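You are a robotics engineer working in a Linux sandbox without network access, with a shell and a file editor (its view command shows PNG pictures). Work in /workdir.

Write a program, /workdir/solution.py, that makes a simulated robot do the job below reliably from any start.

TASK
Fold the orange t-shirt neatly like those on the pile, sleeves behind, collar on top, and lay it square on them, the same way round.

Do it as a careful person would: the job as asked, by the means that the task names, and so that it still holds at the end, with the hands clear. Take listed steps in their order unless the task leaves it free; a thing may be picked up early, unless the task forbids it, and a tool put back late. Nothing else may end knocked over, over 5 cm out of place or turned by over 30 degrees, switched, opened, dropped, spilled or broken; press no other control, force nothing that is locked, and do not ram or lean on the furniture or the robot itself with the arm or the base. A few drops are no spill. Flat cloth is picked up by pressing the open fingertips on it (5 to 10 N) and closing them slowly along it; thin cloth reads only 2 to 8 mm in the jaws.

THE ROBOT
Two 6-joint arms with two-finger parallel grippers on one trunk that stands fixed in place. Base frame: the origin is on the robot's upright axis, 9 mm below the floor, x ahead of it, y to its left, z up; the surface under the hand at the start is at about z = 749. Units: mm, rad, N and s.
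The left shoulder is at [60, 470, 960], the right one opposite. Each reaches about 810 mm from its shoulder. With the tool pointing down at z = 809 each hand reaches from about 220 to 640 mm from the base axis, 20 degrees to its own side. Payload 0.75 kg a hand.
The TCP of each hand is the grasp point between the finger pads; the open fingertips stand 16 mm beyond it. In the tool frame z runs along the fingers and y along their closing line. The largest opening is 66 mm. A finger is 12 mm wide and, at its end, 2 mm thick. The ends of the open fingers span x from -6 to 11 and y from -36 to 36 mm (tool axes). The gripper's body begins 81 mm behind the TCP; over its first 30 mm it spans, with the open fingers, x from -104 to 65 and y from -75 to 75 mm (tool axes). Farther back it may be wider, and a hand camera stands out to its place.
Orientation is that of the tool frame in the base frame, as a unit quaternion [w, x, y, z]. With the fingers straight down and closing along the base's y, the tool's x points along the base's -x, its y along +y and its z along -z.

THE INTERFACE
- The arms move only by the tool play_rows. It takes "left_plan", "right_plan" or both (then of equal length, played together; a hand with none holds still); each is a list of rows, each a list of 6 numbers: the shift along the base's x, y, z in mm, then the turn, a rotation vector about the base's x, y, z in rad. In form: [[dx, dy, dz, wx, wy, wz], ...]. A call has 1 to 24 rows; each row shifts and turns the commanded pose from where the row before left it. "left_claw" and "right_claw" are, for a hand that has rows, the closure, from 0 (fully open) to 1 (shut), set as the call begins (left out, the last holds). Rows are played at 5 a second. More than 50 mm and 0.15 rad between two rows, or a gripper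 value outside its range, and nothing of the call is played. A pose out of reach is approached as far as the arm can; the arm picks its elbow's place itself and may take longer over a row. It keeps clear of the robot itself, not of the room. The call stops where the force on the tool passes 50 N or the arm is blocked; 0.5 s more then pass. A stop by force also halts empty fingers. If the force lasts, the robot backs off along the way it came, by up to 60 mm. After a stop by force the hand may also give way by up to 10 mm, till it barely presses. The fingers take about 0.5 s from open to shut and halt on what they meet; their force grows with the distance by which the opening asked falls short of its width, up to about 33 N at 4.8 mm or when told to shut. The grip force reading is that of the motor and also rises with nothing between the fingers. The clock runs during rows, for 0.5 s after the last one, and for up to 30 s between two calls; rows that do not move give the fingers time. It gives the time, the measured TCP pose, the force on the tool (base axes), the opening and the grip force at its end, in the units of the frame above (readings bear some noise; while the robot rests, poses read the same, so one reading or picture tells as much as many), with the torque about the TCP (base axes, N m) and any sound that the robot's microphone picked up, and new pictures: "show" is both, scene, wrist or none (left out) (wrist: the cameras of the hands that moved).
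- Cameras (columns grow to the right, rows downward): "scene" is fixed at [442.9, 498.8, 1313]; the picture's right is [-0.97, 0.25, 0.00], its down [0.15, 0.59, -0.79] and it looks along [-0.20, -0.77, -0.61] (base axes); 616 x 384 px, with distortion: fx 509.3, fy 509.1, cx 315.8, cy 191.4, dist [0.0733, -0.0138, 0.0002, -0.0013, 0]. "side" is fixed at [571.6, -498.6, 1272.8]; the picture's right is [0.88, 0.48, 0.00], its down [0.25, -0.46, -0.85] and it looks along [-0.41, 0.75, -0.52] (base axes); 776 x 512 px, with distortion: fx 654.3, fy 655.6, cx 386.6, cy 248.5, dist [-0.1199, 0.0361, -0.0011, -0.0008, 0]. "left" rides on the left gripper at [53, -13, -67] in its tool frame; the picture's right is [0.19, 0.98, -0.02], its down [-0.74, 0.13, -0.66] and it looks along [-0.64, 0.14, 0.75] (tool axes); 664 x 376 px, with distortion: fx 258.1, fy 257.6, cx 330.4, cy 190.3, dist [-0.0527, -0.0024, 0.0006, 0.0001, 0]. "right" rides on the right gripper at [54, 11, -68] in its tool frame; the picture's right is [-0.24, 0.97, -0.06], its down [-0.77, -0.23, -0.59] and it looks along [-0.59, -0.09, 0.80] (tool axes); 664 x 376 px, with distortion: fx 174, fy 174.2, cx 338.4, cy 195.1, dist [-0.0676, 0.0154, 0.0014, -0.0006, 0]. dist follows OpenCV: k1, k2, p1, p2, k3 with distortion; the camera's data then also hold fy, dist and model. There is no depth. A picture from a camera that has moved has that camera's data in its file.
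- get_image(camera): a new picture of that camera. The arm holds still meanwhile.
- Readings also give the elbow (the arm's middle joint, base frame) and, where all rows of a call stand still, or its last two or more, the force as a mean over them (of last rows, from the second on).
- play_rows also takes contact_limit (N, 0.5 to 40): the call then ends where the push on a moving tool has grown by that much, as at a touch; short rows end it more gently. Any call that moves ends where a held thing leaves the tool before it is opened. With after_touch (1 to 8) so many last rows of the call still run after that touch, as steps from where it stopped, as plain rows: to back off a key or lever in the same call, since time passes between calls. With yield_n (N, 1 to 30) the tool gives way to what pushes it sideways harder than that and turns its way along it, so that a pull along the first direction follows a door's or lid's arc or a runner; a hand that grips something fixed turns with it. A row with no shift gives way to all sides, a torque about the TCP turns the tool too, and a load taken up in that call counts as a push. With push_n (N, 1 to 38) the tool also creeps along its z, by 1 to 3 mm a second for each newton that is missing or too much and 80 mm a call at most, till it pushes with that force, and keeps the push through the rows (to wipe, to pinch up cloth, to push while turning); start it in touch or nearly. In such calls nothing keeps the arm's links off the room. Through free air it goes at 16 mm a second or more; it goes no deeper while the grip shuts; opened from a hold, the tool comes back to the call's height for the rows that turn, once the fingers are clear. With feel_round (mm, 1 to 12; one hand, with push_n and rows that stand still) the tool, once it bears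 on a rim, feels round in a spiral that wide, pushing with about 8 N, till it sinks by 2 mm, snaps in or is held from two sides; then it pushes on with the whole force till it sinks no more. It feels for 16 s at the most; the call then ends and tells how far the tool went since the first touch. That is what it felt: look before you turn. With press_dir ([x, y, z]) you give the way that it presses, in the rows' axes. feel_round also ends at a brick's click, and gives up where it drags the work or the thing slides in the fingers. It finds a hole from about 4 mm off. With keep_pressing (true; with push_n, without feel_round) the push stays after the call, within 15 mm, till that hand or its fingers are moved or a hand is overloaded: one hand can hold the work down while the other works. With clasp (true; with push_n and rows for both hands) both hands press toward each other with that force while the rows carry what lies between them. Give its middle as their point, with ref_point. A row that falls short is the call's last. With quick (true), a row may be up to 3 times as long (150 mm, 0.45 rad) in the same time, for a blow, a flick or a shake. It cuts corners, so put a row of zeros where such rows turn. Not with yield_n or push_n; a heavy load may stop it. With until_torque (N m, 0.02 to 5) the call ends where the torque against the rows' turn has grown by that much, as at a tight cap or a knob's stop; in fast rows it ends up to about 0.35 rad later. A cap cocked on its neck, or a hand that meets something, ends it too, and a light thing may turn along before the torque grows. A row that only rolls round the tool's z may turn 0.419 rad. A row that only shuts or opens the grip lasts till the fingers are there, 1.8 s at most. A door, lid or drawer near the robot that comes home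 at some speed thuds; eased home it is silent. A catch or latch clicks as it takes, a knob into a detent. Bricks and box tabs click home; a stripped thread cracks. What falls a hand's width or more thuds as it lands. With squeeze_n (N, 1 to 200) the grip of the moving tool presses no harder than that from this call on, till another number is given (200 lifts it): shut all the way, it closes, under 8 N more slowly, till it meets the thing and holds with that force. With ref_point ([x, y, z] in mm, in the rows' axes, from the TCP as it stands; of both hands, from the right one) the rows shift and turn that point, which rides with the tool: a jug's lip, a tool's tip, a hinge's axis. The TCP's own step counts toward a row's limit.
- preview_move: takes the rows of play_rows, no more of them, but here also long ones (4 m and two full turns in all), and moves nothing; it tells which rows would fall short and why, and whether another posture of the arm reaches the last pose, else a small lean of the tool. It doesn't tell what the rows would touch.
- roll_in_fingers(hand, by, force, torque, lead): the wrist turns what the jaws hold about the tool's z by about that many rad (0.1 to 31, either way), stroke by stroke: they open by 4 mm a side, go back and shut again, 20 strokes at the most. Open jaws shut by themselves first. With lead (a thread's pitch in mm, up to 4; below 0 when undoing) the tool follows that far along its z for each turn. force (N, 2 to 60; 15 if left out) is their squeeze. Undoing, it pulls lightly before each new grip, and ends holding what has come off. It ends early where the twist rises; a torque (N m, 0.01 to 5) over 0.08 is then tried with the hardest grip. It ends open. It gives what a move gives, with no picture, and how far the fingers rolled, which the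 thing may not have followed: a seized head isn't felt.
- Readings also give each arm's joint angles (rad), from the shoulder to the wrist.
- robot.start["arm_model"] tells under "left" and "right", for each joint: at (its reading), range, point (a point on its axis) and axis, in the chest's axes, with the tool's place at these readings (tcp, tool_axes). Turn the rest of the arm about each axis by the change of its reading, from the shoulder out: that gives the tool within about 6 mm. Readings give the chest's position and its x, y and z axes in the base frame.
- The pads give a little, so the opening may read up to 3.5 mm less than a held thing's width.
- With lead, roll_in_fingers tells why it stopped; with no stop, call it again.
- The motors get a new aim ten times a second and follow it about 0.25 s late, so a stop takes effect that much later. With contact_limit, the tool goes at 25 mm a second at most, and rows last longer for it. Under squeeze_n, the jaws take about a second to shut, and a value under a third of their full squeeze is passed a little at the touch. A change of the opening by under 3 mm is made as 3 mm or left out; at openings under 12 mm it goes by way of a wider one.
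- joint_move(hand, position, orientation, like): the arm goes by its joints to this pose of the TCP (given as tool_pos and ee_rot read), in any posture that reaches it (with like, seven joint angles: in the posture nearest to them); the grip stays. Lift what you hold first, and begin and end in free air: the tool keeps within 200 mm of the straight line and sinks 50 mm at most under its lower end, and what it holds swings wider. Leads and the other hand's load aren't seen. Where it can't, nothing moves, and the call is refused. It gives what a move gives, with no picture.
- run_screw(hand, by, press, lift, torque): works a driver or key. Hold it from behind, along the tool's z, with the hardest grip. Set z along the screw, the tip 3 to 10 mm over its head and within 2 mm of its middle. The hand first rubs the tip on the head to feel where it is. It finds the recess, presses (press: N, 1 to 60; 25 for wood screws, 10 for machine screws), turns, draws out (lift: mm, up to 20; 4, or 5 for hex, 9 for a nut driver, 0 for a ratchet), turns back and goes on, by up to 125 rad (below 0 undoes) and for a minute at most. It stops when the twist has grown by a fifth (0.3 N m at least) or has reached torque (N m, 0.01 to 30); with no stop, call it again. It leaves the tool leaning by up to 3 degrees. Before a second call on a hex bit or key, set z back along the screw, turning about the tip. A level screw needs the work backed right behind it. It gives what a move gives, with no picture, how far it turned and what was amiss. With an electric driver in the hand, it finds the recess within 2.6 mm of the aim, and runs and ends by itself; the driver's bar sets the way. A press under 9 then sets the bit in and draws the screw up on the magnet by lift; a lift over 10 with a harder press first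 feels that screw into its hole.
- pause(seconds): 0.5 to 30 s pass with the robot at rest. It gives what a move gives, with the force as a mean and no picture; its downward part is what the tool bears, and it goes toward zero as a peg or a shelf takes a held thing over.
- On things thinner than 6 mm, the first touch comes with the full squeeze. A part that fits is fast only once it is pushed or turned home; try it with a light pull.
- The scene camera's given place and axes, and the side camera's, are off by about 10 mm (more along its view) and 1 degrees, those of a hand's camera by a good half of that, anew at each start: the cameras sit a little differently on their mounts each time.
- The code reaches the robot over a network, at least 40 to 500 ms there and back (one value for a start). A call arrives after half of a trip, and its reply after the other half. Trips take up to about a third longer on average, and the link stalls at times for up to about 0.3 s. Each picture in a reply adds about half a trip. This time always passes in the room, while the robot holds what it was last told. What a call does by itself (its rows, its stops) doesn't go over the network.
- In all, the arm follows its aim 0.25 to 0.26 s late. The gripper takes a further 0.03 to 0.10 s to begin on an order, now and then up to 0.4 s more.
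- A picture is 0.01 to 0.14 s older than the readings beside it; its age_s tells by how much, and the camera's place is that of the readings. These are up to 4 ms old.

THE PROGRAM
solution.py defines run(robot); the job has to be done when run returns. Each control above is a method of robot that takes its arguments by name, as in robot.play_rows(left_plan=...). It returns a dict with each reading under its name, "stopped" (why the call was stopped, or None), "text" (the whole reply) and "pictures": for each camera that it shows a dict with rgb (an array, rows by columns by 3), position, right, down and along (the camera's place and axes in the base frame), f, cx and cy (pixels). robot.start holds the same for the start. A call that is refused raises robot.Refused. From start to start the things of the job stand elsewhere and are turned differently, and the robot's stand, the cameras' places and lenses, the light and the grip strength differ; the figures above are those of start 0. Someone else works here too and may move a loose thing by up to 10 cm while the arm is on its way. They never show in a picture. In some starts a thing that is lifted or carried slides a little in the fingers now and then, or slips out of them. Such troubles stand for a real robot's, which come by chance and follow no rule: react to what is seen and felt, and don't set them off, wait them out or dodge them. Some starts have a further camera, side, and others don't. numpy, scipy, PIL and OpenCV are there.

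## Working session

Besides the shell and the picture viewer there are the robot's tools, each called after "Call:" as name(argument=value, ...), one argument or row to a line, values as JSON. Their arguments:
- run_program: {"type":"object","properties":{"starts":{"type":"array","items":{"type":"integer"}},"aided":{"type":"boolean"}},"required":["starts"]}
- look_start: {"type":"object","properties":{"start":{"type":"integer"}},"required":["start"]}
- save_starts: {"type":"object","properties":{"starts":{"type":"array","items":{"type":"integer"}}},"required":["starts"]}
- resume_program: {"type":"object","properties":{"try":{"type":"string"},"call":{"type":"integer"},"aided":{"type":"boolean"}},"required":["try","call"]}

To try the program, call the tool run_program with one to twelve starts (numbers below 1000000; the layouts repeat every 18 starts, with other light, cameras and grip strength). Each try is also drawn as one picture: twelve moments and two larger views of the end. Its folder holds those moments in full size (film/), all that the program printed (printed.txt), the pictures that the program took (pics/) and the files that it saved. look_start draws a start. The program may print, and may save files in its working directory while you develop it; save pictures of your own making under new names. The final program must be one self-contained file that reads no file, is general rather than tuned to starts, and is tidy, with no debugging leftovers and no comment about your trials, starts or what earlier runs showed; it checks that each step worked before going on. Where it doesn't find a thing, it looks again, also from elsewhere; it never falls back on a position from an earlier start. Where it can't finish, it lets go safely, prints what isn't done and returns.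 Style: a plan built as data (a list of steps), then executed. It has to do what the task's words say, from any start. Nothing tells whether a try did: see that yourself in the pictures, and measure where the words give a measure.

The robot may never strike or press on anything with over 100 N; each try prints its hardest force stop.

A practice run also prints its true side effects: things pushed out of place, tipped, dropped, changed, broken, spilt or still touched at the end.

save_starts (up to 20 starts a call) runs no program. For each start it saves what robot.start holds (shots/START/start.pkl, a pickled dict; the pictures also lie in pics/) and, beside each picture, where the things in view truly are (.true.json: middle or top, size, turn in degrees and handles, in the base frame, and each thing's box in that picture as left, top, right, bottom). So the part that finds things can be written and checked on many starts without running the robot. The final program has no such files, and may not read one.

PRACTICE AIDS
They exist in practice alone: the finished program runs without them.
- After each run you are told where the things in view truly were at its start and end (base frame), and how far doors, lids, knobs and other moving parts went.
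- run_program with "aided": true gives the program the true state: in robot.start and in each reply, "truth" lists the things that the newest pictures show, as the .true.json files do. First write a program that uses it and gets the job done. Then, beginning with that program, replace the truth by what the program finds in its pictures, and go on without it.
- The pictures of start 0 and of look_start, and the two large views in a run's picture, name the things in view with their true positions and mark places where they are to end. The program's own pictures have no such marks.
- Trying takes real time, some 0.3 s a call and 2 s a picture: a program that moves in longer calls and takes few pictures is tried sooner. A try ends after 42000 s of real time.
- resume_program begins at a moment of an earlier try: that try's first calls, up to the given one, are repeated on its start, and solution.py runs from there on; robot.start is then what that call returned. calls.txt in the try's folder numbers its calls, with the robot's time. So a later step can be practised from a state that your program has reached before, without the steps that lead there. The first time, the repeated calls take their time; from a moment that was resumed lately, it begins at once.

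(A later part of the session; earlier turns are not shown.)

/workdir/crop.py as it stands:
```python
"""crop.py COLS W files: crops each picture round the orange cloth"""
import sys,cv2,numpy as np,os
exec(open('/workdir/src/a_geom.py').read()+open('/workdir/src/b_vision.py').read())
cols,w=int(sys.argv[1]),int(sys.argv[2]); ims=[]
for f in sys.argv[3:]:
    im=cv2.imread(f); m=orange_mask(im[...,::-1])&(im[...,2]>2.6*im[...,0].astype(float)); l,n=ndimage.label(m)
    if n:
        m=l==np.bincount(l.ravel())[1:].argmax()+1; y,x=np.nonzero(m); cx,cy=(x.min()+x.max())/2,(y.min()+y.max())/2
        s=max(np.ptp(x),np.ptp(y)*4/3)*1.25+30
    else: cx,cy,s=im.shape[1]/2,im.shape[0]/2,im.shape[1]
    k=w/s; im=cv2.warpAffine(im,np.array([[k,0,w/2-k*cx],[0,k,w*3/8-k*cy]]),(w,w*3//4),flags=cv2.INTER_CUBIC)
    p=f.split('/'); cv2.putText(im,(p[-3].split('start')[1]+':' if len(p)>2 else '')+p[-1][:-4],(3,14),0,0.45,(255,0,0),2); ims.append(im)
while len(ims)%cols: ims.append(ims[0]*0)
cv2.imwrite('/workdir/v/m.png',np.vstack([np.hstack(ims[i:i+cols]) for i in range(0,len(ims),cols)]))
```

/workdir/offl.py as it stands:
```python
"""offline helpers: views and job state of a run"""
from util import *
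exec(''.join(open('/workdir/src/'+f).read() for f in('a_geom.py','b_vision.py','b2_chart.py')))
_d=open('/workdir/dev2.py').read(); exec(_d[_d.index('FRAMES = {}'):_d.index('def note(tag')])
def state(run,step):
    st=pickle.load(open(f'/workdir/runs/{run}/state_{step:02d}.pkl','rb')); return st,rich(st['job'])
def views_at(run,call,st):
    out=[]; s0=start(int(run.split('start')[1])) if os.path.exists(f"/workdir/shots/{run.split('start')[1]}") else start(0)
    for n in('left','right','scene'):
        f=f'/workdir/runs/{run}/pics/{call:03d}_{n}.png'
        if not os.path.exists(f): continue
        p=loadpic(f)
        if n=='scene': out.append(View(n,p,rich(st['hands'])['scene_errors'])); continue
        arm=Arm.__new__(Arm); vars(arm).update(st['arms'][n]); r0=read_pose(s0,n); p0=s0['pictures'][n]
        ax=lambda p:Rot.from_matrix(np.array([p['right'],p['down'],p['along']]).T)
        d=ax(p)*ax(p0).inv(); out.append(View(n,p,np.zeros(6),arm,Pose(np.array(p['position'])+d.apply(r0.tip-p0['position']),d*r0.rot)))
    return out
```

```bash
cd /workdir && cat src/c_motion.py; cat dev2.py var.py mk.py
```

```text
# ---------------------------------------------------------------- motion

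class Stopped(Failed):
    """The robot ended a move early."""


class Hands:
    """Moves the hands through true poses and keeps the newest readings."""

    NO_TRIM = Pose(np.zeros(3), Rot.identity())

    def __init__(self, robot):
        self.robot, self.reply = robot, robot.start
        self.arms = {hand: Arm(robot.start, hand) for hand in HANDS}
        self.sent = {hand: read_pose(robot.start, hand) for hand in HANDS}
        self.aim = {hand: self.pose(hand) for hand in HANDS}
        self.trim = {hand: self.NO_TRIM for hand in HANDS}      # makes up for the soft joints
        self.scene_errors = np.zeros(6)

    def pose(self, hand):
        return self.arms[hand].true_pose(read_pose(self.reply, hand))

    def opening(self, hand):
        return self.reply[hand + "_grip_width"]

    def push(self, hand):
        return self.reply[hand + "_contact_force"][2]

    def views(self, cameras=CAMERAS):
        """The pictures of these cameras that came with the newest readings."""
        pictures = self.reply["pictures"]
        return [View(name, pictures[name], np.zeros(6), self.arms[name], read_pose(self.reply, name))
                if name in HANDS else View(name, pictures[name], self.scene_errors)
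                for name in cameras if name in pictures]

    def rows_to(self, poses, pace):
        """Rows that take each hand on to its pose, equally many for all."""
        steps = {}
        for hand, pose in poses.items():
            arm, trim, old = self.arms[hand], self.trim[hand], self.sent[hand]
            self.aim[hand] = arm.within_reach(pose)
            read = arm.as_read(self.aim[hand])
            new = self.sent[hand] = Pose(read.tip + trim.tip, trim.rot * read.rot)
            shift = new.tip - old.tip - TIP * (new.rot.apply(UP) - old.rot.apply(UP))
            steps[hand] = np.r_[shift, (new.rot * old.rot.inv()).as_rotvec()]
        count = 1 + int(max(max(np.linalg.norm(step[:3]) / pace, np.linalg.norm(step[3:]) / 0.14)
                            for step in steps.values()))
        return [{hand: (step / count).tolist() for hand, step in steps.items()}] * count

    def follow(self, path, opening=None, pace=45, hold=0, show="none"):
        """Plays a path, a list of poses by hand, setting the opening (mm) as it begins."""
        hands = list(path[0])
        rows = [(k, row) for k, poses in enumerate(path) for row in self.rows_to(poses, pace)]
        rows += [(len(path), {hand: [0.0] * 6 for hand in hands})] * hold
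        claws = {} if opening is None else {hand + "_claw": 1 - opening / JAW for hand in hands}
        for first in range(0, len(rows), 24):
            plans = {hand + "_plan": [row[hand] for _, row in rows[first:first + 24]] for hand in hands}
            last = first + 24 >= len(rows)
            self.reply = self.robot.play_rows(show=show if last else "none", **plans, **claws)
            short = re.search(r"row (\d+): [^()]*short by ([\d.]+) mm and ([\d.]+) rad", self.reply["text"])
            if self.reply["stopped"] or short:
                for hand in hands:
                    self.sent[hand], self.aim[hand] = read_pose(self.reply, hand), self.pose(hand)
                    self.trim[hand] = self.NO_TRIM
                if self.reply["stopped"] or float(short[2]) > 25 or float(short[3]) > 0.25:
                    raise Stopped(self.reply["stopped"] or "an arm can't reach its pose")
                note("TROUBLE short", short[0])
                rest = path[rows[first + int(short[1]) - 1][0] + 1:]
                if rest or not last:
                    self.follow(rest or [{hand: self.aim[hand] for hand in hands}], opening, pace, hold, show)
                return

    def go(self, poses, **how):
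        self.follow([poses], **how)

    def shift(self, hands, by=(0, 0, 0), **how):
        self.go({hand: Pose(self.aim[hand].tip + by, self.aim[hand].rot) for hand in hands}, **how)

    def swing(self, poses, **how):
        """Goes through free air, turning each wrist the way round that its range allows."""
        path = [{}, {}, {}]
        for hand, pose in poses.items():
            first, last = (self.arms[hand].spell(end) for end in (self.aim[hand], pose))
            for stage, x in zip(path, np.linspace(first, last, 4)[1:]):
                stage[hand] = Pose(x[:3], Rot.from_rotvec(x[3:6]) * yawed(x[6]))
            self.trim[hand] = self.NO_TRIM
        self.follow(path, **how)

    def true_up(self, hands, axes=(1, 1, 0)):
        """From the next move on, makes up for how far the hands now rest from their aims."""
        for hand in hands:
            aim, pose, trim = self.aim[hand], self.pose(hand), self.trim[hand]
            shift = trim.tip + 0.7 * (aim.tip - pose.tip) * axes
            turn = trim.rot.as_rotvec() + 0.8 * (aim.rot * pose.rot.inv()).as_rotvec()
            self.trim[hand] = Pose(np.clip(shift, -20, 20), Rot.from_rotvec(np.clip(turn, -0.08, 0.08)))

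    def press(self, hands, depth, force):
        """Sinks the hands by about depth, then on until each pushes with about this force."""
        sink = {hand: depth for hand in hands}
        for _ in range(7):
            self.go({hand: Pose(self.aim[hand].tip - sink[hand] * UP, self.aim[hand].rot)
                     for hand in sink}, pace=16)
            missing = {hand: force - self.push(hand) for hand in hands}
            sink = {hand: np.clip(0.8 * lack, -6, 6) for hand, lack in missing.items() if not -6 < lack < 2}
            if not sink:
                return
        raise Failed("the fingers found no surface to press on")




# ---- development harness (never part of the final program)
import pickle, base64, time, zlib, sys
np.set_printoptions(suppress=True, precision=1, linewidth=220)
LOG = open('log.txt', 'w')
def fmt(a):
    if isinstance(a, Box): return 'Box(%.0f,%.0f %.1f° %.0fx%.0f)' % (*a.frame.origin, a.frame.angle / DEG, a.length, a.width)
    return '%.1f' % a if isinstance(a, (float, np.floating)) else str(a)
def log(*a): LOG.write(' '.join(map(fmt, a)) + '\n'); LOG.flush()
TRUTH = {}; CALLS = [0]; T0 = time.time(); JOB = []; VAR = {}; SHOW = 'none'; SHOW2 = 'scene'; STEP = [-1, '']
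class Spy:
    def __init__(s, robot):
        s.r = robot; s.start = robot.start; s.note(s.start); s.Refused = robot.Refused
    def note(s, r):
        for o in r.get('truth', []): TRUTH[o['name']] = o
    def __getattr__(s, name):
        def call(**k):
            r = getattr(s.r, name)(**k); CALLS[0] += 1; s.note(r); return r
        return call
_follow = Hands.follow
def follow(s, path, *args, **how):
    f = sys._getframe(1); names = []
    while f and len(names) < 3: names.append(f.f_code.co_name); f = f.f_back
    try: _follow(s, path, *args, **how)
    finally:
        r = s.reply
        for h in path[0]:
            p = s.pose(h); a = s.aim[h]
            log(CALLS[0], '<'.join(n for n in names if n != 'go')[:24], h[0], 't', r['clock'], 'aim', a.tip.round(0), 'err', p.tip - a.tip, 'rot', (p.rot * a.rot.inv()).as_rotvec() / DEG,
                'z', (100 * a.rot.apply(UP)).round(), 'q', (np.array(r[h + '_joint angles'][4:]) / DEG).round(), 'Fz', r[h + '_contact_force'][2], 'w', r[h + '_grip_width'], r['stopped'] or '',
                [l[:160] for l in r['text'].split('\n') if 'short' in l] or '', round(time.time() - T0))
Hands.follow = follow
def plain(x):
    if isinstance(x, Frame): return ('F', x.origin, x.angle, id(x))
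    if isinstance(x, Rot): return ('R', x.as_quat())
    if callable(x): return ('C', x.__name__)
    if hasattr(x, '_fields'): return ('N', type(x).__name__, [plain(y) for y in x])
    if isinstance(x, dict): return ('D', {k: plain(y) for k, y in x.items()})
    return ('V', x)
FRAMES = {}
def rich(x):
    k = x[0]
    if k == 'F': return FRAMES.setdefault(x[3], Frame(x[1], x[2]))
    if k == 'R': return Rot.from_quat(x[1])
    if k == 'C': return globals()[x[1]]
    if k == 'N': return globals()[x[1]](*map(rich, x[2]))
    if k == 'D': return {k: rich(y) for k, y in x[1].items()}
    return x[1]
def note(tag, *a):
    job = JOB[0]; H = job.hands
    log('#', tag, *a, '@%d t%.0f' % (CALLS[0], H.reply['clock']))
    if tag == 'STEP':
        if a[0] != STEP[1]:
            STEP[:] = [s.name for s in _plan()].index(a[0]), a[0]
            pickle.dump(dict(step=a[0], call=CALLS[0], truth=dict(TRUTH), layout=VAR['layout'], job=plain({k: v for k, v in vars(job).items() if k != 'hands'}), hands=plain({k: getattr(H, k) for k in ('sent', 'aim', 'trim', 'scene_errors')}),
                         arms={h: vars(H.arms[h]) for h in HANDS}), open('state_%02d.pkl' % STEP[0], 'wb'))
    elif not tag.startswith(('TROUBLE', 'moved')):
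        out = {}
        for v in H.views():
            place, axes = v.camera(); out[v.name] = dict(v.picture, position=place, right=axes[0], down=axes[1], along=axes[2])
        pickle.dump((out, dict(TRUTH), job.table), open('look_%d%s.pkl' % (STEP[0], tag), 'wb'))
        for n, o in TRUTH.items():
            if 'orange' in n or ('kids' in n and tag in ('pile', 'fetched', 'stacked', 'returned')): log('   TRUE', n[:12], str({k: o[k] for k in o if k not in ('name', 'box')}).replace('.0', '').replace(', ', ',').replace("'", ''))
def wrist_angles(arm, pose):
    w, tool = arm.wrist(pose), pose.rot.apply(UP); out, sl = normed(w * [1, 1, 0]), arm.upper_arm_slope(w)
    fore = normed(w - arm.upper * (np.cos(sl) * out + np.sin(sl) * UP)); n = normed(np.cross(fore, tool)); p = np.cross(UP, out); y = pose.rot.apply([0, 1, 0])
    return np.array([np.arctan2(np.cross(p, n) @ fore, p @ n), np.arccos(fore @ tool), np.arctan2(np.cross(n, y) @ tool, n @ y)]) / DEG
_rows_to = Hands.rows_to
def rows_to(s, poses, pace):
    rows = _rows_to(s, poses, pace)
    for h in poses:
        q = wrist_angles(s.arms[h], s.aim[h]); extra = (s.aim[h].rot * poses[h].rot.inv()).magnitude() / DEG
        if abs(q[0]) > 140 or q[1] < 10 or abs(q[2]) > 168 or not s.arms[h].reaches(s.aim[h]) or (extra > 4 and s.aim[h].tip[2] < 800): log('   RISK', h, s.aim[h].tip.round(), q.round(), s.arms[h].reaches(s.aim[h]), extra)
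    return rows
Hands.rows_to = rows_to
_init, _run, _plan = Job.__init__, run, make_plan
RESUME = None; LAST = 99
LAYOUTS = np.array([(426,54),(454,50),(434,71),(443,148),(419,124),(462,50),(437,25),(428,58),(502,137),(458,109),(453,52),(486,125),(491,-32),(496,137),(468,156),(513,161),(455,-81),(466,27)])
def init(s, robot):
    JOB.append(s)
    if not RESUME: return _init(s, robot)
    Arm.__init__ = lambda a, start, hand: vars(a).update(RESUME['arms'][hand])
    _init(s, robot); vars(s).update(rich(RESUME['job'])); vars(s.hands).update(rich(RESUME['hands']))
Job.__init__ = init
def make_plan():
    plan = _plan()
    return plan[[s.name for s in plan].index(RESUME['step']) if RESUME else 0:LAST + 1]
def run(robot):
    if RESUME: TRUTH.update(RESUME['truth']); CALLS[0] = RESUME['call']
    spy = Spy(robot); o = TRUTH.get('orange t-shirt')
    VAR['layout'] = RESUME['layout'] if RESUME else int(np.linalg.norm(LAYOUTS - o['centre'][:2], axis=1).argmin()) if o else 0
    VAR.update(variant(VAR['layout'])); log('# VAR', VAR)
    _run(spy)
def variant(k):
    L=[0,1,3,4,6,9,12,15]
    k=L.index(k) if k in L else k
    return dict(low=[58,72][k//4%2],tilt=[15,6][k%3==2],dent=12)
"""mk.py [RUN STEP [LAST]]: builds the development solution.py, to resume at a step of a run"""
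import sys,pickle,zlib,base64
s=''.join(open(f).read() for f in('src/a_geom.py','src/b_vision.py','src/b2_chart.py','src/c_motion.py','src/d_job.py','dev2.py','var.py'))
a=sys.argv[1:]
if len(a)>1:
    raw=open(f'runs/{a[0]}/state_{int(a[1]):02d}.pkl','rb').read(); st=pickle.loads(raw); print(st['step'],'call',st['call'])
    s+='RESUME=pickle.loads(zlib.decompress(base64.b64decode(%r)))\n'%base64.b64encode(zlib.compress(raw))
if len(a) in(1,3): s+='LAST=%s\n'%a[-1]
open('solution.py','w').write(s)
```

```bash
cd /workdir && cat src/a_geom.py
```

```text
"""Folds the orange t-shirt like those on the pile and lays it square on them."""
import re
from collections import Counter, namedtuple
from contextlib import suppress

import cv2
import numpy as np
from scipy import ndimage
from scipy.interpolate import PchipInterpolator
from scipy.optimize import least_squares
from scipy.spatial.transform import Rotation as Rot

HANDS = ("left", "right")
CAMERAS = ("left", "right", "scene")
SIDE = {"left": 1, "right": -1}
TIP = 16.0                  # fingertips beyond the TCP, mm
JAW = 66.0                  # largest opening, mm
NEAREST = 276.0             # least x at which a hand on the table clears the robot's stand, mm
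DEG = np.pi / 180
UP = np.array([0.0, 0.0, 1.0])
DOWN = Rot.from_matrix(np.diag([-1.0, 1.0, -1.0]))

Pose = namedtuple("Pose", "tip rot")        # fingertips' middle and tool axes


class Failed(Exception):
    """A step did not work."""


# ---------------------------------------------------------------- geometry

def unit(angle):
    return np.array([np.cos(angle), np.sin(angle)])


def wrap(angle):
    return (angle + np.pi) % (2 * np.pi) - np.pi


def heading(v):
    return np.arctan2(v[1], v[0])


def normed(v):
    return v / (np.linalg.norm(v) + 1e-9)


def above(place, z):
    return np.array([place[0], place[1], z], float)


def yawed(angle):
    """Fingers straight down, the hand's camera looking toward this heading."""
    return Rot.from_rotvec(angle * UP) * DOWN


def lean(direction, angle):
    """The turn that swings downward fingers toward a level direction."""
    return Rot.from_rotvec(angle * normed(np.array([direction[1], -direction[0], 0.0])))


class Frame:
    """A frame in the table's plane: u runs along its heading, v to the left of it."""

    def __init__(self, origin, angle):
        self.origin, self.angle = np.array(origin, float), angle
        self.axes = np.array([unit(angle), unit(angle + np.pi / 2)])

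    def at(self, u, v):
        return self.origin + np.array([u, v]) @ self.axes

    def local(self, points):
        return (np.asarray(points) - self.origin) @ self.axes.T

    def moved(self, u, v=0.0, turn=0.0):
        return Frame(self.at(u, v), self.angle + turn)

    def toward(self, other, share):
        return Frame(self.origin + share * (other.origin - self.origin),
                     self.angle + share * wrap(other.angle - self.angle))

    def on_arc(self, other, share):
        turn, chord = wrap(other.angle - self.angle), other.origin - self.origin
        way = share * np.linalg.norm(chord) * unit(heading(chord) + (share - 1) * turn / 2)
        return Frame(self.origin + way, self.angle + share * turn)

    def inner(self, other):
        """Another frame in this one's axes."""
        return Frame(self.local(other.origin), wrap(other.angle - self.angle))

    def outer(self, inner):
        return self.moved(*inner.origin, inner.angle)

    def near(self, other, mm, degrees):
        return (np.linalg.norm(other.origin - self.origin) < mm
                and abs(wrap(other.angle - self.angle)) < degrees * DEG)


def curve(keys):
    """Key rows, from the first on, with a smoothly fitting row between each two."""
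    return PchipInterpolator(np.arange(len(keys)), np.array(keys, float))(np.arange(1, 2 * len(keys) - 1) / 2)


def outline_distance(polygon, points):
    """Signed distance of points from a clockwise polygon, positive outside."""
    edge = np.roll(polygon, -1, 0) - polygon
    rel = points[:, None] - polygon
    along = np.clip((rel * edge).sum(2) / (edge * edge).sum(1), 0, 1)
    gap = rel - along[..., None] * edge
    k = (gap * gap).sum(2).argmin(1)
    gap, edge = gap[np.arange(len(points)), k], edge[k]
    return np.linalg.norm(gap, axis=1) * np.sign(edge[:, 0] * gap[:, 1] - edge[:, 1] * gap[:, 0])


# ---------------------------------------------------------------- arms

class Arm:
    """One arm's reach, and how far its readings and its camera are off."""

    # Joint zeros (deg), sag at shoulder and wrist (deg), shift of the tool (mm),
    # shift (mm) and turn (deg) of the camera on its bracket.
    SPREAD = np.array([0.7, 0.7, 0.7, 2.5, 2.5, 2.5, 0.4, 0.4, 4, 4, 4, 6, 6, 8, 0.35, 0.35, 0.35])

    def __init__(self, start, hand):
        model = start["arm_model"][hand]
        joints = np.array(model["point"]) + start["chest position"]
        self.shoulder = joints[1]
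        self.upper = np.linalg.norm(joints[3] - joints[1])
        self.fore = np.linalg.norm(joints[5] - joints[3])
        self.hand = np.linalg.norm(np.array(model["tcp"]) - model["point"][5]) + TIP
        self.home = self.joint_effects(read_pose(start, hand))
        self.errors = np.zeros(len(self.SPREAD))

    def wrist(self, pose):
        """The wrist's place, from the shoulder."""
        return pose.tip - self.hand * pose.rot.apply(UP) - self.shoulder

    def upper_arm_slope(self, wrist):
        span = np.linalg.norm(wrist)
        cosine = (self.upper ** 2 + span ** 2 - self.fore ** 2) / (2 * self.upper * span)
        return np.arcsin(wrist[2] / span) + np.arccos(np.clip(cosine, -1, 1))

    def reaches(self, pose):
        wrist = self.wrist(pose)
        return (np.linalg.norm(wrist) < 0.95 * (self.upper + self.fore)
                and self.upper_arm_slope(wrist) > 11 * DEG)

    def within_reach(self, pose, askew=1.0):
        """The pose, leaned outward no more than the reach needs; the less askew, the more about the closing line."""
        if self.reaches(pose):
            return pose
        fingers, away = pose.rot.apply(UP), pose.tip - self.shoulder
        farthest = lean(away, np.interp(away[2], (-180, -80), (43, 75)) * DEG).apply(-UP)
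        axis, closing = normed(np.cross(fingers, farthest)), pose.rot.apply([0, 1, 0])
        axis = normed(askew * axis + (1 - askew) * (closing @ axis) * closing)
        for angle in np.linspace(0, np.arccos(min(1, fingers @ farthest)), 40):
            leaned = Pose(pose.tip, Rot.from_rotvec(angle * axis) * pose.rot)
            if self.reaches(leaned):
                break
        return leaned

    def nearest_on_table(self, place):
        """The place nearest to this one at which the fingers can press on the table."""
        way = np.maximum(place, (NEAREST, -np.inf)) - self.shoulder[:2]
        return self.shoulder[:2] + min(1, 685 / np.linalg.norm(way)) * way

    def spell(self, pose):
        """A pose as place, lean and heading, the heading within half a turn of the arm's."""
        fingers = pose.rot.apply(UP)
        tilt = lean(fingers, np.arccos(np.clip(-fingers[2], -1, 1)))
        azimuth = heading(self.wrist(pose))
        yaw = heading((tilt.inv() * pose.rot).apply([-1, 0, 0]))
        return np.r_[pose.tip, tilt.as_rotvec(), azimuth + wrap(yaw - azimuth)]

    def joint_effects(self, pose):
        """The tool's turn and shift for a degree of each joint zero and of each sag."""
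        wrist, tool = self.wrist(pose), pose.rot.apply(UP)
        out, slope = normed(wrist * [1, 1, 0]), self.upper_arm_slope(wrist)
        elbow = self.upper * (np.cos(slope) * out + np.sin(slope) * UP)
        fore, pitch = normed(wrist - elbow), np.cross(UP, out)
        axes = np.array([UP, pitch, pitch, fore, normed(np.cross(fore, tool)), tool,
                         pitch * (wrist @ out - 450) / 400, np.cross(UP, tool)])
        pivots = np.array([0 * UP, 0 * UP, elbow, wrist, wrist, wrist, 0 * UP, wrist])
        return axes * DEG, np.cross(axes, pose.tip - self.shoulder - pivots) * DEG

    def offset(self, effects):
        """The turn and the shift that lead from the read pose to the true one."""
        joints = self.errors[:8] + [0, 0, 0, 0, 0, 0, 0.6, 0.7]
        return (Rot.from_rotvec(joints @ effects[0]),
                joints @ (effects[1] - self.home[1]) + self.errors[8:11])

    def true_pose(self, read):
        turn, shift = self.offset(self.joint_effects(read))
        return Pose(read.tip + shift, turn * read.rot)

    def as_read(self, true):
        turn, shift = self.offset(self.joint_effects(true))
        return Pose(true.tip - shift, turn.inv() * true.rot)


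def read_pose(reply, hand):
    w, x, y, z = reply[hand + "_ee_rot"]
    rot = Rot.from_quat([x, y, z, w])
    return Pose(np.array(reply[hand + "_tool_pos"]) + TIP * rot.apply(UP), rot)
```

```bash
cd /workdir && cat src/b_vision.py src/b2_chart.py
```

```text
# ---------------------------------------------------------------- pictures

def orange_mask(rgb):
    r, g, b = cv2.split(cv2.GaussianBlur(rgb.astype(np.float32), (0, 0), 1.0))
    warm, red = (r - b) / (r + b + 16), (r - g) / (r + g + 16)
    hue = (g - b) / np.maximum(r - b, 1)
    core = (warm > 0.36) & (red > 0.14) & (hue > 0.2) & (r > 50)
    if core.sum() < 100:
        return core
    mask = (warm > 0.62 * np.percentile(warm[core], 70)) & (red > 0.08) & (hue > 0.1)
    return ndimage.binary_opening(mask, np.ones((3, 3)))


def packet_mask(rgb):
    """The folded orange shirt, with the print on its front."""
    mask = orange_mask(rgb).astype(np.uint8)
    for contour in cv2.findContours(mask, cv2.RETR_EXTERNAL, cv2.CHAIN_APPROX_SIMPLE)[0]:
        cv2.fillConvexPoly(mask, cv2.convexHull(contour), 1)
    return mask > 0


def tints(rgb):
    """The colour channels as shares of the pale table's."""
    rgb = cv2.GaussianBlur(rgb.astype(np.float32), (0, 0), 1.0)
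    pixels = rgb[::4, ::4].reshape(-1, 3)
    paleness = pixels.min(1)
    return cv2.split(rgb / (1 + np.median(pixels[paleness >= np.percentile(paleness, 85)], axis=0)))


def pile_mask(rgb):
    r, g, b = tints(rgb)
    cool = np.maximum(g, b)
    return ((cool - r) / (cool + r + 0.08) > 0.13) & (b > 1.15 * r)


def dark_mask(rgb):
    """The robot's own parts with the gleams on them, and shadows too deep to see into."""
    dark = (np.max(tints(rgb), axis=0) < 0.3).astype(np.uint8)
    dark = cv2.morphologyEx(dark, cv2.MORPH_CLOSE, cv2.getStructuringElement(cv2.MORPH_ELLIPSE, (45, 45)))
    return ndimage.binary_dilation(dark, iterations=2)


class View:
    """One picture, with what is needed to lay its pixels out on a level plane."""

    def __init__(self, name, picture, errors, arm=None, read=None):
        self.name, self.picture, self.rgb = name, picture, picture["rgb"]
        self.arm, self.read = arm, read
        self.place = np.array(picture["position"], float)
        self.axes = np.array([picture["right"], picture["down"], picture["along"]], float)
        self.effects = arm.joint_effects(read) if arm else None
        self.errors = errors        # this picture's own shift (mm) and turn (deg)

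    def camera(self):
        """The camera's corrected place and axes."""
        place, turn = self.place + self.errors[:3], Rot.from_rotvec(self.errors[3:] * DEG)
        if self.arm:
            tool_turn, shift = self.arm.offset(self.effects)
            bracket = self.read.rot.apply(self.arm.errors[11:].reshape(2, 3))
            place = self.read.tip + shift + tool_turn.apply(place + bracket[0] - self.read.tip)
            turn = turn * tool_turn * Rot.from_rotvec(bracket[1] * DEG)
        return place, turn.apply(self.axes)

    def distort(self, x, y):
        """Pixels of rays (x, y, 1), and the lens' stretch there."""
        p = self.picture
        k1, k2, p1, p2, k3 = p.get("dist", np.zeros(5))
        r2 = x * x + y * y
        gain = 1 + r2 * (k1 + r2 * (k2 + r2 * k3))
        col = p["cx"] + p["f"] * (x * gain + 2 * p1 * x * y + p2 * (r2 + 2 * x * x))
        row = p["cy"] + p.get("fy", p["f"]) * (y * gain + 2 * p2 * x * y + p1 * (r2 + 2 * y * y))
        return np.stack([col, row], -1), 1 + r2 * (3 * k1 + r2 * (5 * k2 + 7 * r2 * k3))

    def rays(self, pixels):
        """Rays through pixels in the camera's axes, without those beyond the lens' range."""
        ray = np.zeros((len(pixels), 2))
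        for _ in range(40):
            seen, stretch = self.distort(*ray.T)
            ray += (pixels - seen) / (self.picture["f"] * np.maximum(stretch, 1)[:, None])
            ray = np.clip(ray, -5, 5)
        return np.c_[ray, np.ones(len(ray))][np.linalg.norm(pixels - seen, axis=1) < 0.3]

    def on_plane(self, rays, z):
        """Where rays meet the plane at height z, and how far from the camera that is."""
        place, axes = self.camera()
        way = rays @ axes
        way = way * ((z - place[2]) / np.minimum(way[:, 2], -1e-3))[:, None]
        return place[:2] + way[:, :2], np.linalg.norm(way, axis=1)

    def pixels(self, points):
        """The pixels of points, and which of them the picture covers."""
        place, axes = self.camera()
        x, y, depth = np.moveaxis((points - place) @ axes.T, -1, 0)
        x, y = x / np.maximum(depth, 1), y / np.maximum(depth, 1)
        pixels, stretch = self.distort(x, y)
        inside = ((pixels > 1) & (pixels < np.array(self.rgb.shape[1::-1]) - 2)).all(-1)
        return pixels, inside & (depth > 1) & (stretch > 0.2) & (x * x + y * y < 6)

    def from_above(self, image, places, z, unseen):
        """An image's values at places on the plane at height z."""
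        pixels, covered = self.pixels(np.dstack([places, np.full(places.shape[:2], z)]))
        return np.where(covered, cv2.remap(image, pixels.astype(np.float32), None, cv2.INTER_NEAREST), unseen)

    def blobs_near(self, mask, z, centre, radius):
        """The parts of a mask that lie near a place on the plane."""
        labels, count = ndimage.label(mask)
        kept = np.zeros_like(mask)
        for label in np.flatnonzero(np.bincount(labels.ravel())[1:] > 150) + 1:
            rays = self.rays(np.argwhere(labels == label)[::25, ::-1])
            places = self.on_plane(rays, z)[0]
            if len(rays) and np.median(np.linalg.norm(places - centre, axis=1)) < radius:
                kept |= labels == label
        return kept

    def edge_rays(self, mask, every=3):
        """Rays through the mask's outline where it borders on the pale table."""
        contours = cv2.findContours(mask.astype(np.uint8), cv2.RETR_EXTERNAL, cv2.CHAIN_APPROX_NONE)[0]
        contours = [c[:, 0].astype(float) for c in contours if len(c) > 40]
        if not contours:
            return np.zeros((0, 3))
        points, tangents = (np.vstack([ndimage.gaussian_filter1d(c, width, 0, order, mode="wrap")
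                                       for c in contours])[::every] for width, order in ((1, 0), (2.5, 1)))
        normals = tangents[:, ::-1] * [-1, 1] / (np.linalg.norm(tangents, axis=1)[:, None] + 1e-9)
        steps = np.arange(-4, 5.1, 0.5)
        across = (points[:, None] + steps[:, None] * normals[:, None]).astype(np.float32)
        colours = cv2.remap(cv2.GaussianBlur(self.rgb.astype(np.float32), (0, 0), 0.7),
                            across, None, cv2.INTER_LINEAR)
        inner, outer = colours[:, :2].mean(1), colours[:, -2:].mean(1)
        pale = (outer > inner * [0.5, 0.9, 1.4] + [0, 0, 6]).all(1)
        rise = (colours[..., 2] - inner[:, 2:]) / np.maximum(outer - inner, 1)[:, 2:]
        shift = steps[-1] + 0.25 - 0.5 * np.clip((rise - 0.2) / 0.4, 0, 1).sum(1)
        rays = self.rays((points + shift[:, None] * normals)[pale])
        return rays[rays @ self.axes[:, 2] < -0.3 * np.linalg.norm(rays, axis=1)]


# ---------------------------------------------------------------- the flat shirt

# Half the cut of a t-shirt as (u from the hem, v from the middle), mm; it is scaled to what is seen.
CUT = {"hem": (0, 166.5), "armpit": (261, 164.4), "cuff": (246, 206.5), "sleeve": (346, 252.5),
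       "shoulder": (407.5, 135), "yoke": (433.5, 63.5), "collar": (444, 50.5), "nape": (434, 28)}
LENGTH = CUT["nape"][0]


def shirt_outline(scale):
    half = np.array(list(CUT.values())) * scale
    return np.vstack([half, half[::-1] * [1, -1]])


def place_shirt(points, scale, guesses, fold=1000.0):
    """Matches edge points with a shirt whose side beyond v = fold is folded in.

    Gives its frame, where that fold lies at the hem and at the nape, and the mean miss in mm."""
    points, outline = points[::max(1, len(points) // 250)], shirt_outline(scale)

    def misses(x):
        local = Frame(x[:2], x[2] * DEG).local(points)
        beyond_fold = local[:, 1] - np.interp(local[:, 0], (0, LENGTH), x[3:])
        return np.r_[np.maximum(outline_distance(outline, local), beyond_fold), 0.02 * (x[3:] - fold)]

    best = min((least_squares(misses, np.r_[guess.origin, guess.angle / DEG, fold, fold], loss="soft_l1",
                              f_scale=4, max_nfev=60) for guess in guesses), key=lambda fit: fit.cost)
    return Frame(best.x[:2], wrap(best.x[2] * DEG)), best.x[3:], np.abs(best.fun).mean()


def calibrate(arms, sightings, frame, z):
    """Fits the shirt's place, height and size together with the arms' and cameras' errors.

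    sightings pairs each view with the rays through the flat shirt's outline in it."""
    shirt = np.zeros(6)
    start = np.r_[frame.origin, frame.angle, z, 1, 1]
    everything = range(len(sightings))
    blocks = [(shirt, np.array([50, 50, 0.2, 30, 0.03, 0.02]), everything)]
    blocks += [(arm.errors, Arm.SPREAD, [k for k in everything if sightings[k][0].arm is arm])
               for arm in arms]
    blocks += [(view.errors, np.repeat([0.5, 0.1] if view.arm else [10, 0.8], 3), [k])
               for k, (view, _) in enumerate(sightings)]
    unknowns = [(values, i, spread[i], seen_in) for values, spread, seen_in in blocks
                for i in range(len(values))]
    first = np.cumsum([0] + [len(rays) for _, rays in sightings])

    def current():
        x, y, angle, height, size, breadth = start + shirt
        return Frame((x, y), angle), height, size * np.array([1, breadth])

    def misses(k):
        place, height, scale = current()
        points, distance = sightings[k][0].on_plane(sightings[k][1], height)
        return outline_distance(shirt_outline(scale), place.local(points)) * 300 / distance

    for tolerance in (30, 20, 12, 8, 5, 3, 2, 2):
        miss = np.concatenate([misses(k) for k in everything])
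        slopes = np.zeros((len(miss), len(unknowns)))
        for column, (values, i, spread, seen_in) in enumerate(unknowns):
            values[i] += 1e-3 * spread
            for k in seen_in:
                rows = slice(first[k], first[k + 1])
                slopes[rows, column] = (misses(k) - miss[rows]) / 1e-3
            values[i] -= 1e-3 * spread
        weighted = slopes.T / (1.5 * (tolerance ** 2 + miss ** 2))
        prior = np.array([values[i] / spread for values, i, spread, _ in unknowns])
        step = np.linalg.solve(weighted @ slopes + np.eye(len(unknowns)), weighted @ miss + prior)
        for (values, i, spread, _), change in zip(unknowns, step):
            values[i] -= change * spread
    return (*current(), [np.median(np.abs(misses(k))) for k in everything])


# ---------------------------------------------------------------- things on the table

CELL = 2.0                  # mm
GRID = np.stack(np.meshgrid(np.arange(120, 900, CELL), np.arange(-760, 560, CELL), indexing="ij"), -1)

Patch = namedtuple("Patch", "cells edge middle colour heights")
Box = namedtuple("Box", "frame length width")       # the frame lies in its middle


def chart(views, colour, heights):
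    """For each cell of GRID: 1 where all views allow the colour at these heights, else 0; NaN if unseen."""
    shares, blurs = [], []
    for view in views:
        kinds = np.where(ndimage.binary_fill_holes(colour(view.rgb)), 2, dark_mask(view.rgb)).astype(np.uint8)
        seen = np.min([view.from_above(kinds, GRID, z, 1) for z in heights], axis=0)
        cloth, known = (cv2.GaussianBlur(cells.astype(float), (0, 0), 1.5) for cells in (seen == 2, seen != 1))
        place = view.camera()[0]
        drop = place[2] - heights[0]
        shares.append(np.where(known > 0.6, cloth / (known + 1e-9), np.nan))
        blurs.append(np.where(known > 0.6, drop + ((GRID - place[:2]) ** 2).sum(2) / drop, np.inf))
    return np.fmin.reduce(np.where(blurs <= 1.8 * np.min(blurs, axis=0), shares, np.nan))


def large_parts(cells):
    labels = ndimage.label(cells)[0]
    return [labels == 1 + k for k in np.flatnonzero(np.bincount(labels.ravel())[1:] * CELL ** 2 > 90 ** 2)]


def bare_table(shares):
    """The cells of a chart that lack its colour, but for prints and seams on the cloth."""
    return sum(large_parts(ndimage.binary_opening(shares <= 0.5, iterations=3)), np.zeros(shares.shape)) > 0


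def find_patches(views, colour, heights):
    """The garments of one colour that the views show."""
    shares = chart(views, colour, heights)
    table, patches = bare_table(shares), []
    cloth = ndimage.binary_fill_holes(ndimage.binary_closing(shares > 0.5, iterations=5)) & ~table
    for cells in large_parts(ndimage.binary_opening(cloth, iterations=2)):
        rim = (cells & ndimage.binary_dilation(table)) | (table & ndimage.binary_dilation(cells))
        if rim.sum() > 150:
            patches.append(Patch(cells, GRID[rim], GRID[cells].mean(0), colour, heights))
    return patches


def has_moved(patch, views):
    """Whether the table now shows well inside a patch, and its cloth well outside."""
    shares, away = chart(views, patch.colour, patch.heights), ndimage.distance_transform_edt(~patch.cells) * CELL
    bared = bare_table(shares) & ndimage.binary_erosion(patch.cells, iterations=6)
    covered = (shares > 0.5) & (away > 12) & (away < 100)
    note("moved?", bared.sum() / patch.cells.sum() * 100, covered.sum() / patch.cells.sum() * 100)
    return min(bared.sum(), covered.sum()) > 0.025 * patch.cells.sum()


def fit_box(patch, toward):
    """The rectangle along a patch's edge, headed as nearly this way as its sides allow."""
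    middle, size, angle = cv2.minAreaRect(GRID[patch.cells].astype(np.float32))
    quarters = round(wrap(toward - angle * DEG) / (np.pi / 2))
    first = np.r_[middle, angle + 90 * quarters, np.roll(size, quarters)]

    def misses(x):
        beyond = np.abs(Frame(x[:2], x[2] * DEG).local(patch.edge)) - x[3:] / 2
        return np.r_[beyond.max(1), 0.1 * (x - first)]

    x = least_squares(misses, first, loss="soft_l1", f_scale=2).x
    return Box(Frame(x[:2], wrap(x[2] * DEG)), x[3], x[4])


def pushing_stand(box, goal):
    """Where two fingers stand, in a box's axes and facing it, whose push takes it along an arc into goal."""
    step = box.frame.inner(goal)
    lever = (box.length ** 2 + box.width ** 2) / 14 * step.angle / (1 + np.linalg.norm(step.origin))
    thrust = Frame((0, 0), heading(step.origin) - step.angle / 2).moved(0, -np.clip(lever, -55, 55))
    rays = unit(np.arange(360) * DEG).T
    rim = rays / np.linalg.norm(2 * rays / (box.length, box.width), 8, axis=1)[:, None]
    along, across = thrust.local(rim).T
    near = np.linalg.norm(rim - rim[np.argmin(np.where(along < 0, np.abs(across), np.inf))], axis=1) < JAW / 2
    right, left = rim[near][np.argsort(across[near])[[0, -1]]]
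    return Frame((left + right) / 2, heading(left - right) - np.pi / 2)


def side_edges(patch, frame, u):
    """How far a patch reaches to the left (1) and to the right (-1) of a frame's axis, at u."""
    along, across = frame.local(GRID[patch.cells]).T
    cuts = [across[np.abs(along - at) < CELL] for at in u + np.arange(-8, 9, 4)]
    if not all(map(len, cuts)):
        raise Failed("there is no cloth where it is to be gripped")
    return {side: np.median([np.max(side * cut) for cut in cuts]) for side in (1, -1)}


def collar_marks(view, box, z):
    """How much seam shows in the middle of a folded shirt's front end, and of its rear end."""
    u, v = np.meshgrid(np.arange(-80, -10, 1.5) + box.length / 2, np.arange(-60, 61, 1.5), indexing="ij")
    grey = np.log(8 + cv2.GaussianBlur(view.rgb.astype(np.float32).mean(2), (0, 0), 0.7))
    grey[~ndimage.binary_fill_holes(pile_mask(view.rgb))] = np.nan
    marks = []
    for end in (1, -1):
        top = view.from_above(grey, box.frame.origin + np.stack([end * u, v], -1) @ box.frame.axes, z, np.nan)
        marks.append(np.nanmean(np.abs(ndimage.gaussian_laplace(top, 2.5))[4:-4, 4:-4]))
    return marks
```

```bash
cd /workdir && cat rs drag.py stk.py t_end.py; ls runs | tail -30; nproc
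```

```text
#!/bin/sh
./sm $1 "${2:-TROUBLE|fetched|hem|stacked|returned}" | sed -E 's/\[np.float64[^]]*\]//g; s/Box//g; s/TROUBLE/T/g; s/; the commanded pose is now the measured one//g; s/\(the readings[^)]*\)//g' | cut -c1-${3:-520}
"""drag.py RUN starts...: the scene pictures of the last fold"""
import sys,glob,os,json,subprocess
fs=[]
for n in sys.argv[2:]:
    d=f'runs/{sys.argv[1]}_start{n}/pics/'
    S=[f for f in sorted(glob.glob(d+'*_scene.png')) if not os.path.exists(f[:-9]+'left.png')]
    fs+=S[1:5]
subprocess.run(['python','crop.py','4','400']+fs)
"""stk.py RUN tags: scene crop and top view of looks"""
from offl import *
import sys
cols=[]
for d in sorted(glob.glob(f'runs/{sys.argv[1]}_*'),key=lambda d:int(d.split('start')[1].split('_')[0])):
    if len(sys.argv)>3 and d.split('start')[1] not in sys.argv[3].split(','): continue
    col=[]
    for t in sys.argv[2].split(','):
        tag,c=t.split(':'); H=240 if c!='s' else 170
        try: pics,T,z=pickle.load(open(f'{d}/look_{tag}.pkl','rb'))
        except Exception: col.append(np.zeros((H,230,3),'u1')); continue
        b=np.array(T['folded blue kids t-shirt']['centre']); V=View('',pics[{'l':'left','r':'right','s':'scene'}[c]],np.zeros(6))
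        if c=='s':
            (cx,cy),_=V.pixels(b+[0,0,15]); k=np.linalg.norm(V.place-b)/509/1.4
            im=cv2.warpAffine(V.rgb,np.array([[k,0,115-k*cx],[0,k,85-k*cy]]),(230,H),flags=cv2.INTER_CUBIC)
        else:
            x,y=np.meshgrid(b[0]-(np.arange(H)-120)*1.35,b[1]-(np.arange(230)-115)*1.35,indexing='ij')
            im=cv2.remap(V.rgb,V.pixels(np.dstack([x,y,x*0+z+(55 if tag[0] in '91' else 30)]))[0].astype('f4'),None,cv2.INTER_CUBIC)
        im=im[...,::-1].copy(); cv2.putText(im,d.split('start')[1]+':'+tag,(3,14),0,0.45,(255,0,0),1); col.append(im)
    cols.append(np.vstack(col))
cv2.imwrite('v/m.png',np.hstack(cols))
from offl import *
import sys
for d in sorted(glob.glob(f'runs/{sys.argv[1]}_*'),key=lambda d:int(d.split('start')[1].split('_')[0])):
    try: pics,T,z=pickle.load(open(f'{d}/look_{sys.argv[2]}.pkl','rb'))
    except Exception: continue
    o=T['orange t-shirt']; B=np.array(T['folded blue kids t-shirt']['corners'])[:,:2]; st,job=state(d[5:],9)
    f0=job['home'] if sys.argv[2][:2]=='10' else job['pile'].frame; B=B[np.argsort(f0.local(B)[:,0])]
    F=Frame(B.mean(0),heading(B[2:].mean(0)-B[:2].mean(0))); f=lambda p:F.local(np.array(p)[...,:2]).round().astype(int).tolist()
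    print(d.split('start')[1],('hem %s neck %s O %s B %s teal %s top %.0f'%(f(o['own_corners'][:2]),f(o['neck']),sorted(f(o['corners'])),sorted(f(B))[::3],f(T['folded teal kids t-shirt']['centre']),o['top_z']-z)).replace(', ',',').replace('],[',' '))
024_start7
024_start9
025_start4
026_start0
026_start1
026_start12
026_start13
026_start3
026_start4
026_start8
026_start9
027_start4
028_start0
028_start1
028_start12
028_start13
028_start3
028_start4
028_start8
028_start9
029_start4
030_start4
031_start0
031_start1
031_start12
031_start15
031_start3
031_start4
031_start6
031_start9
2
```

```bash
cd /workdir && cat crop.py; python drag.py 031 3 6 4 0; ./rs 031 | head -40
```

```text
"""crop.py COLS W files: crops each picture round the orange cloth"""
import sys,cv2,numpy as np,os
exec(open('/workdir/src/a_geom.py').read()+open('/workdir/src/b_vision.py').read())
cols,w=int(sys.argv[1]),int(sys.argv[2]); ims=[]
for f in sys.argv[3:]:
    im=cv2.imread(f); m=orange_mask(im[...,::-1])&(im[...,2]>2.6*im[...,0].astype(float)); l,n=ndimage.label(m)
    if n:
        m=l==np.bincount(l.ravel())[1:].argmax()+1; y,x=np.nonzero(m); cx,cy=(x.min()+x.max())/2,(y.min()+y.max())/2
        s=max(np.ptp(x),np.ptp(y)*4/3)*1.25+30
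    else: cx,cy,s=im.shape[1]/2,im.shape[0]/2,im.shape[1]
    k=w/s; im=cv2.warpAffine(im,np.array([[k,0,w/2-k*cx],[0,k,w*3/8-k*cy]]),(w,w*3//4),flags=cv2.INTER_CUBIC)
    p=f.split('/'); cv2.putText(im,(p[-3].split('start')[1]+':' if len(p)>2 else '')+p[-1][:-4],(3,14),0,0.45,(255,0,0),2); ims.append(im)
while len(ims)%cols: ims.append(ims[0]*0)
cv2.imwrite('/workdir/v/m.png',np.vstack([np.hstack(ims[i:i+cols]) for i in range(0,len(ims),cols)]))
0 fetched (343,-122 37° 209x170) [1.7 -4.8] -0.3 @62|hem 13 @70|hem -31 @71|stacked (336,-126 38° 219x177) [-7.9 0.9] 0.2 @77|returned (357,-440 -27° 222x172) [-0.1 -4.2] 1.9 @82
1 T the cloth was moved @47|T check @52|fetched (341,-115 35° 210x171) [0. -2.1] -1.2 @64|hem 11 @73|hem -36 @74|stacked (333,-109 34° 219x194) [-3.3 9.4] -0.8 @80|returned (334,-382 26° 221x192) [16 -5.8] 5.8 @85
3 T stopped in row 4 (left hand): the held thing left the tool @35|T check @40|fetched (347,-125 39° 210x171) [-4.7 -8.2] 0.8 @84|hem 22 @93|hem 36 @94|hem 23 @95|stacked (355,-103 39° 197x191) [20 11] -0.6 @101|returned (401,-165 39° 199x181) [-43 131] 18 @106|T check @106|returned (497,-282 22° 198x180) [-1.2 -6.7] 1.8 @111
4 fetched (318,-119 36° 205x172) [-8.1 -0.5] 1.5 @59|hem 9.3 @68|hem -41 @69|stacked (305,-111 34° 209x193) [-5.7 14] -2.0 @75|returned (339,-200 32° 216x181) [-156 129] 30 @80|T check @80|returned (387,-254 35° 219x180) [-112 72] 33 @85|T check @85|returned (507,-324 9.9° 219x180) [-3.3 -10] 7.4 @90
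6 fetched (337,-111 35° 211x170) [2.3 -0. ] -2.1 @55|hem 21 @63|hem -0.1 @64|hem -18 @65|stacked (363,-80 38° 173x179) [37 10] 3.4 @71|returned (442,-381 69° 170x182) [22 -18] 9.4 @76|T check @76|returned (418,-379 64° 170x181) [9.8 6.2] 4.6 @81
9 fetched (319,-102 34° 205x173) [-9.3 4.6] -0.6 @59|hem 20 @67|hem -38 @68|stacked (310,-94 30° 217x180) [-3.1 11] -4.2 @74|returned (341,-195 29° 220x176) [-220 53] 50 @79|T check @79|returned (392,-248 32° 222x171) [-156 17] 53 @84|T check @84|returned (540,-304 -14° 219x172) [-5. -2.] 5.5 @89
12 fetched (329,-111 33° 210x171) [-3.7 -6.6] -1.1 @58|hem -5.4 @67|hem -37 @68|stacked (319,-108 30° 222x184) [-7.2 8. ] -3.4 @74|returned (344,-517 -26° 222x178) [1.9 -2.8] 3.6 @80
15 fetched (335,-117 37° 207x171) [-7.7 1.9] 0.4 @58|hem 13 @67|hem -54 @68|stacked (306,-121 33° 252x206) [-25 15] -4.8 @74|returned (379,-208 35° 226x183) [-106 196] 2.4 @79|T check @79|returned (584,-310 29° 201x182) [-10 -12] -3.7 @84
```

View /workdir/v/m.png

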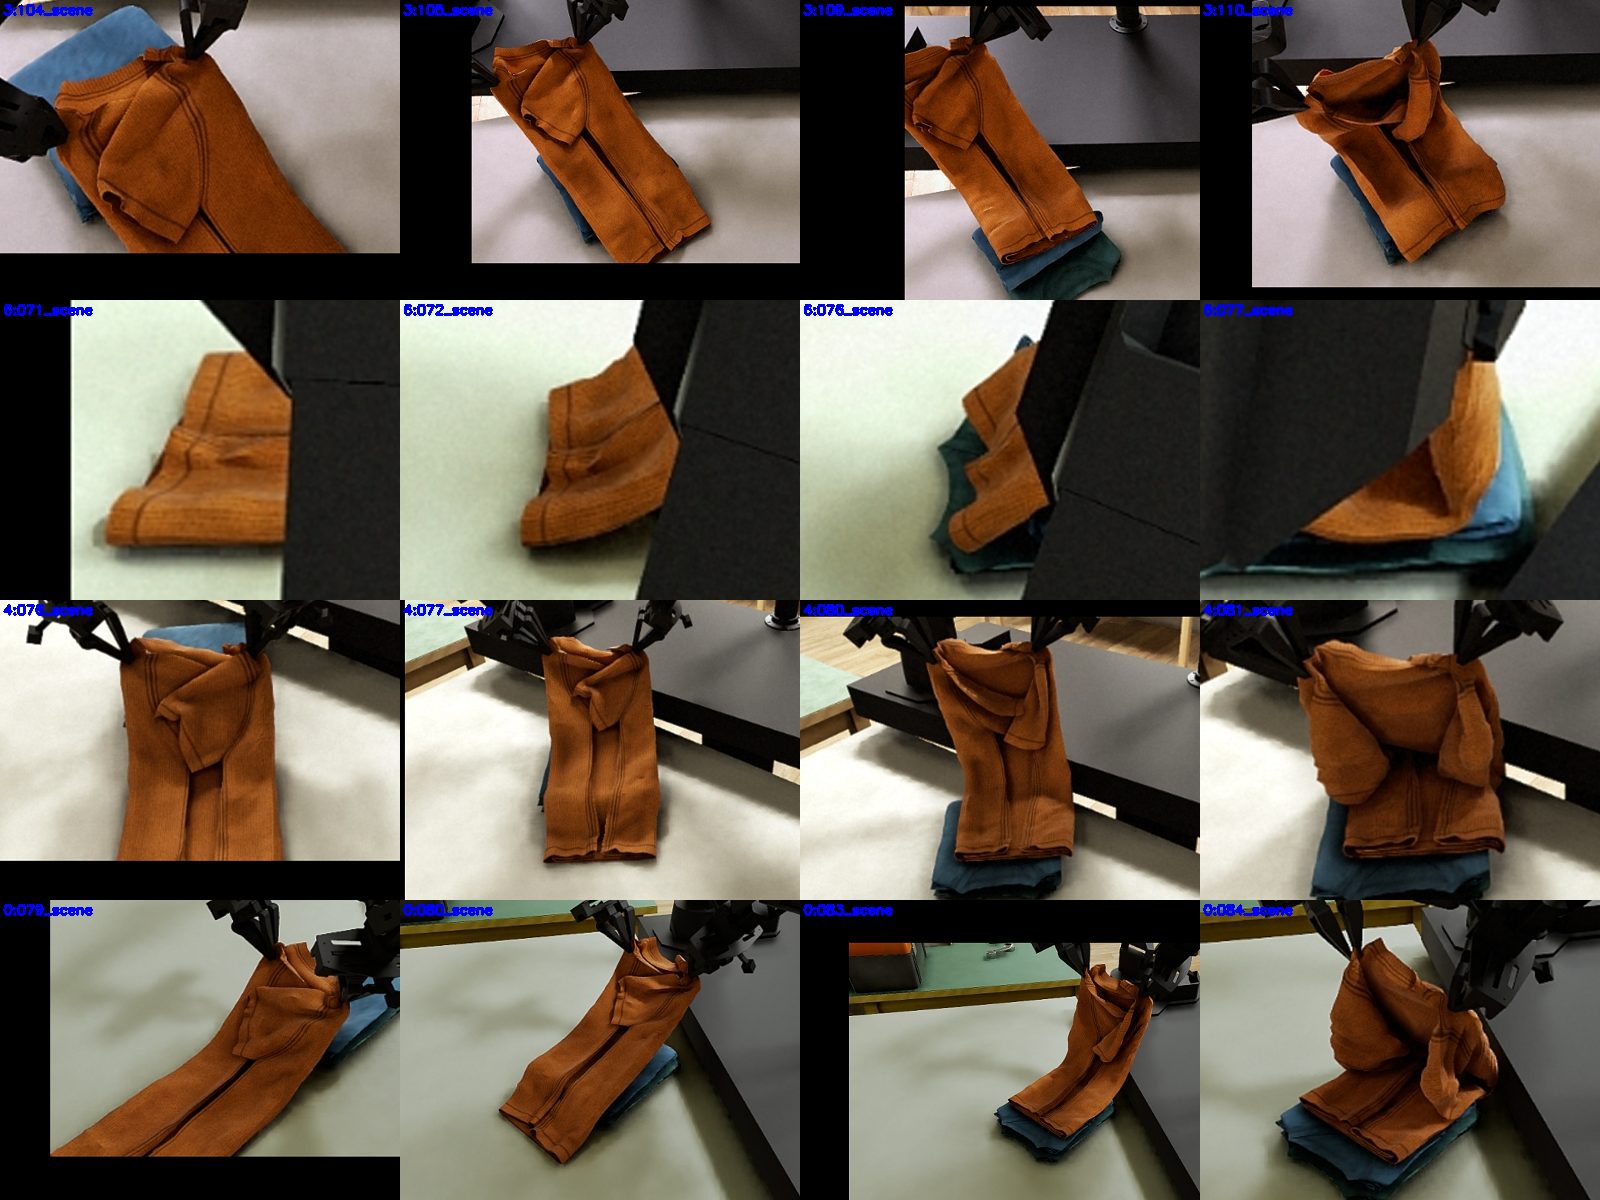

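```bash
cd /workdir && ls runs/031_start3/pics | tail -62 | tr '\n' ' '; ls runs/031_start3/film | head -30; python - <<'E'
import cv2,numpy as np
d='runs/031_start3/pics/'; e='runs/031_start6/pics/'
rows=[]
for dd,ns in((d,(106,107,108)),(e,(73,74,75))):
    for c in('left',):
        rows.append(np.hstack([cv2.imread(f'{dd}{n:03d}_{c}.png') for n in ns]))
im=cv2.imread(d+'109_scene.png'); 
cv2.imwrite('v/m.png',np.vstack(rows))
E
```

```text
103_scene.json 103_scene.png 104_scene.json 104_scene.png 105_scene.json 105_scene.png 106_left.json 106_left.png 106_right.json 106_right.png 107_left.json 107_left.png 107_right.json 107_right.png 108_left.json 108_left.png 108_right.json 108_right.png 109_scene.json 109_scene.png 110_scene.json 110_scene.png 111_scene.json 111_scene.png 114_left.json 114_left.png 114_right.json 114_right.png 114_scene.json 114_scene.png 115_left.json 115_left.png 115_right.json 115_right.png 115_scene.json 115_scene.png 116_scene.json 116_scene.png 117_scene.json 117_scene.png 119_left.json 119_left.png 119_right.json 119_right.png 119_scene.json 119_scene.png 120_left.json 120_left.png 120_right.json 120_right.png 120_scene.json 120_scene.png 121_scene.json 121_scene.png 122_scene.json 122_scene.png 124_left.json 124_left.png 124_right.json 124_right.png 124_scene.json 124_scene.png 00_0s.png
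01_38s.png
02_60s.png
03_93s.png
04_124s.png
05_153s.png
06_197s.png
07_217s.png
08_250s.png
09_279s.png
10_287s.png
11_296s.png
```

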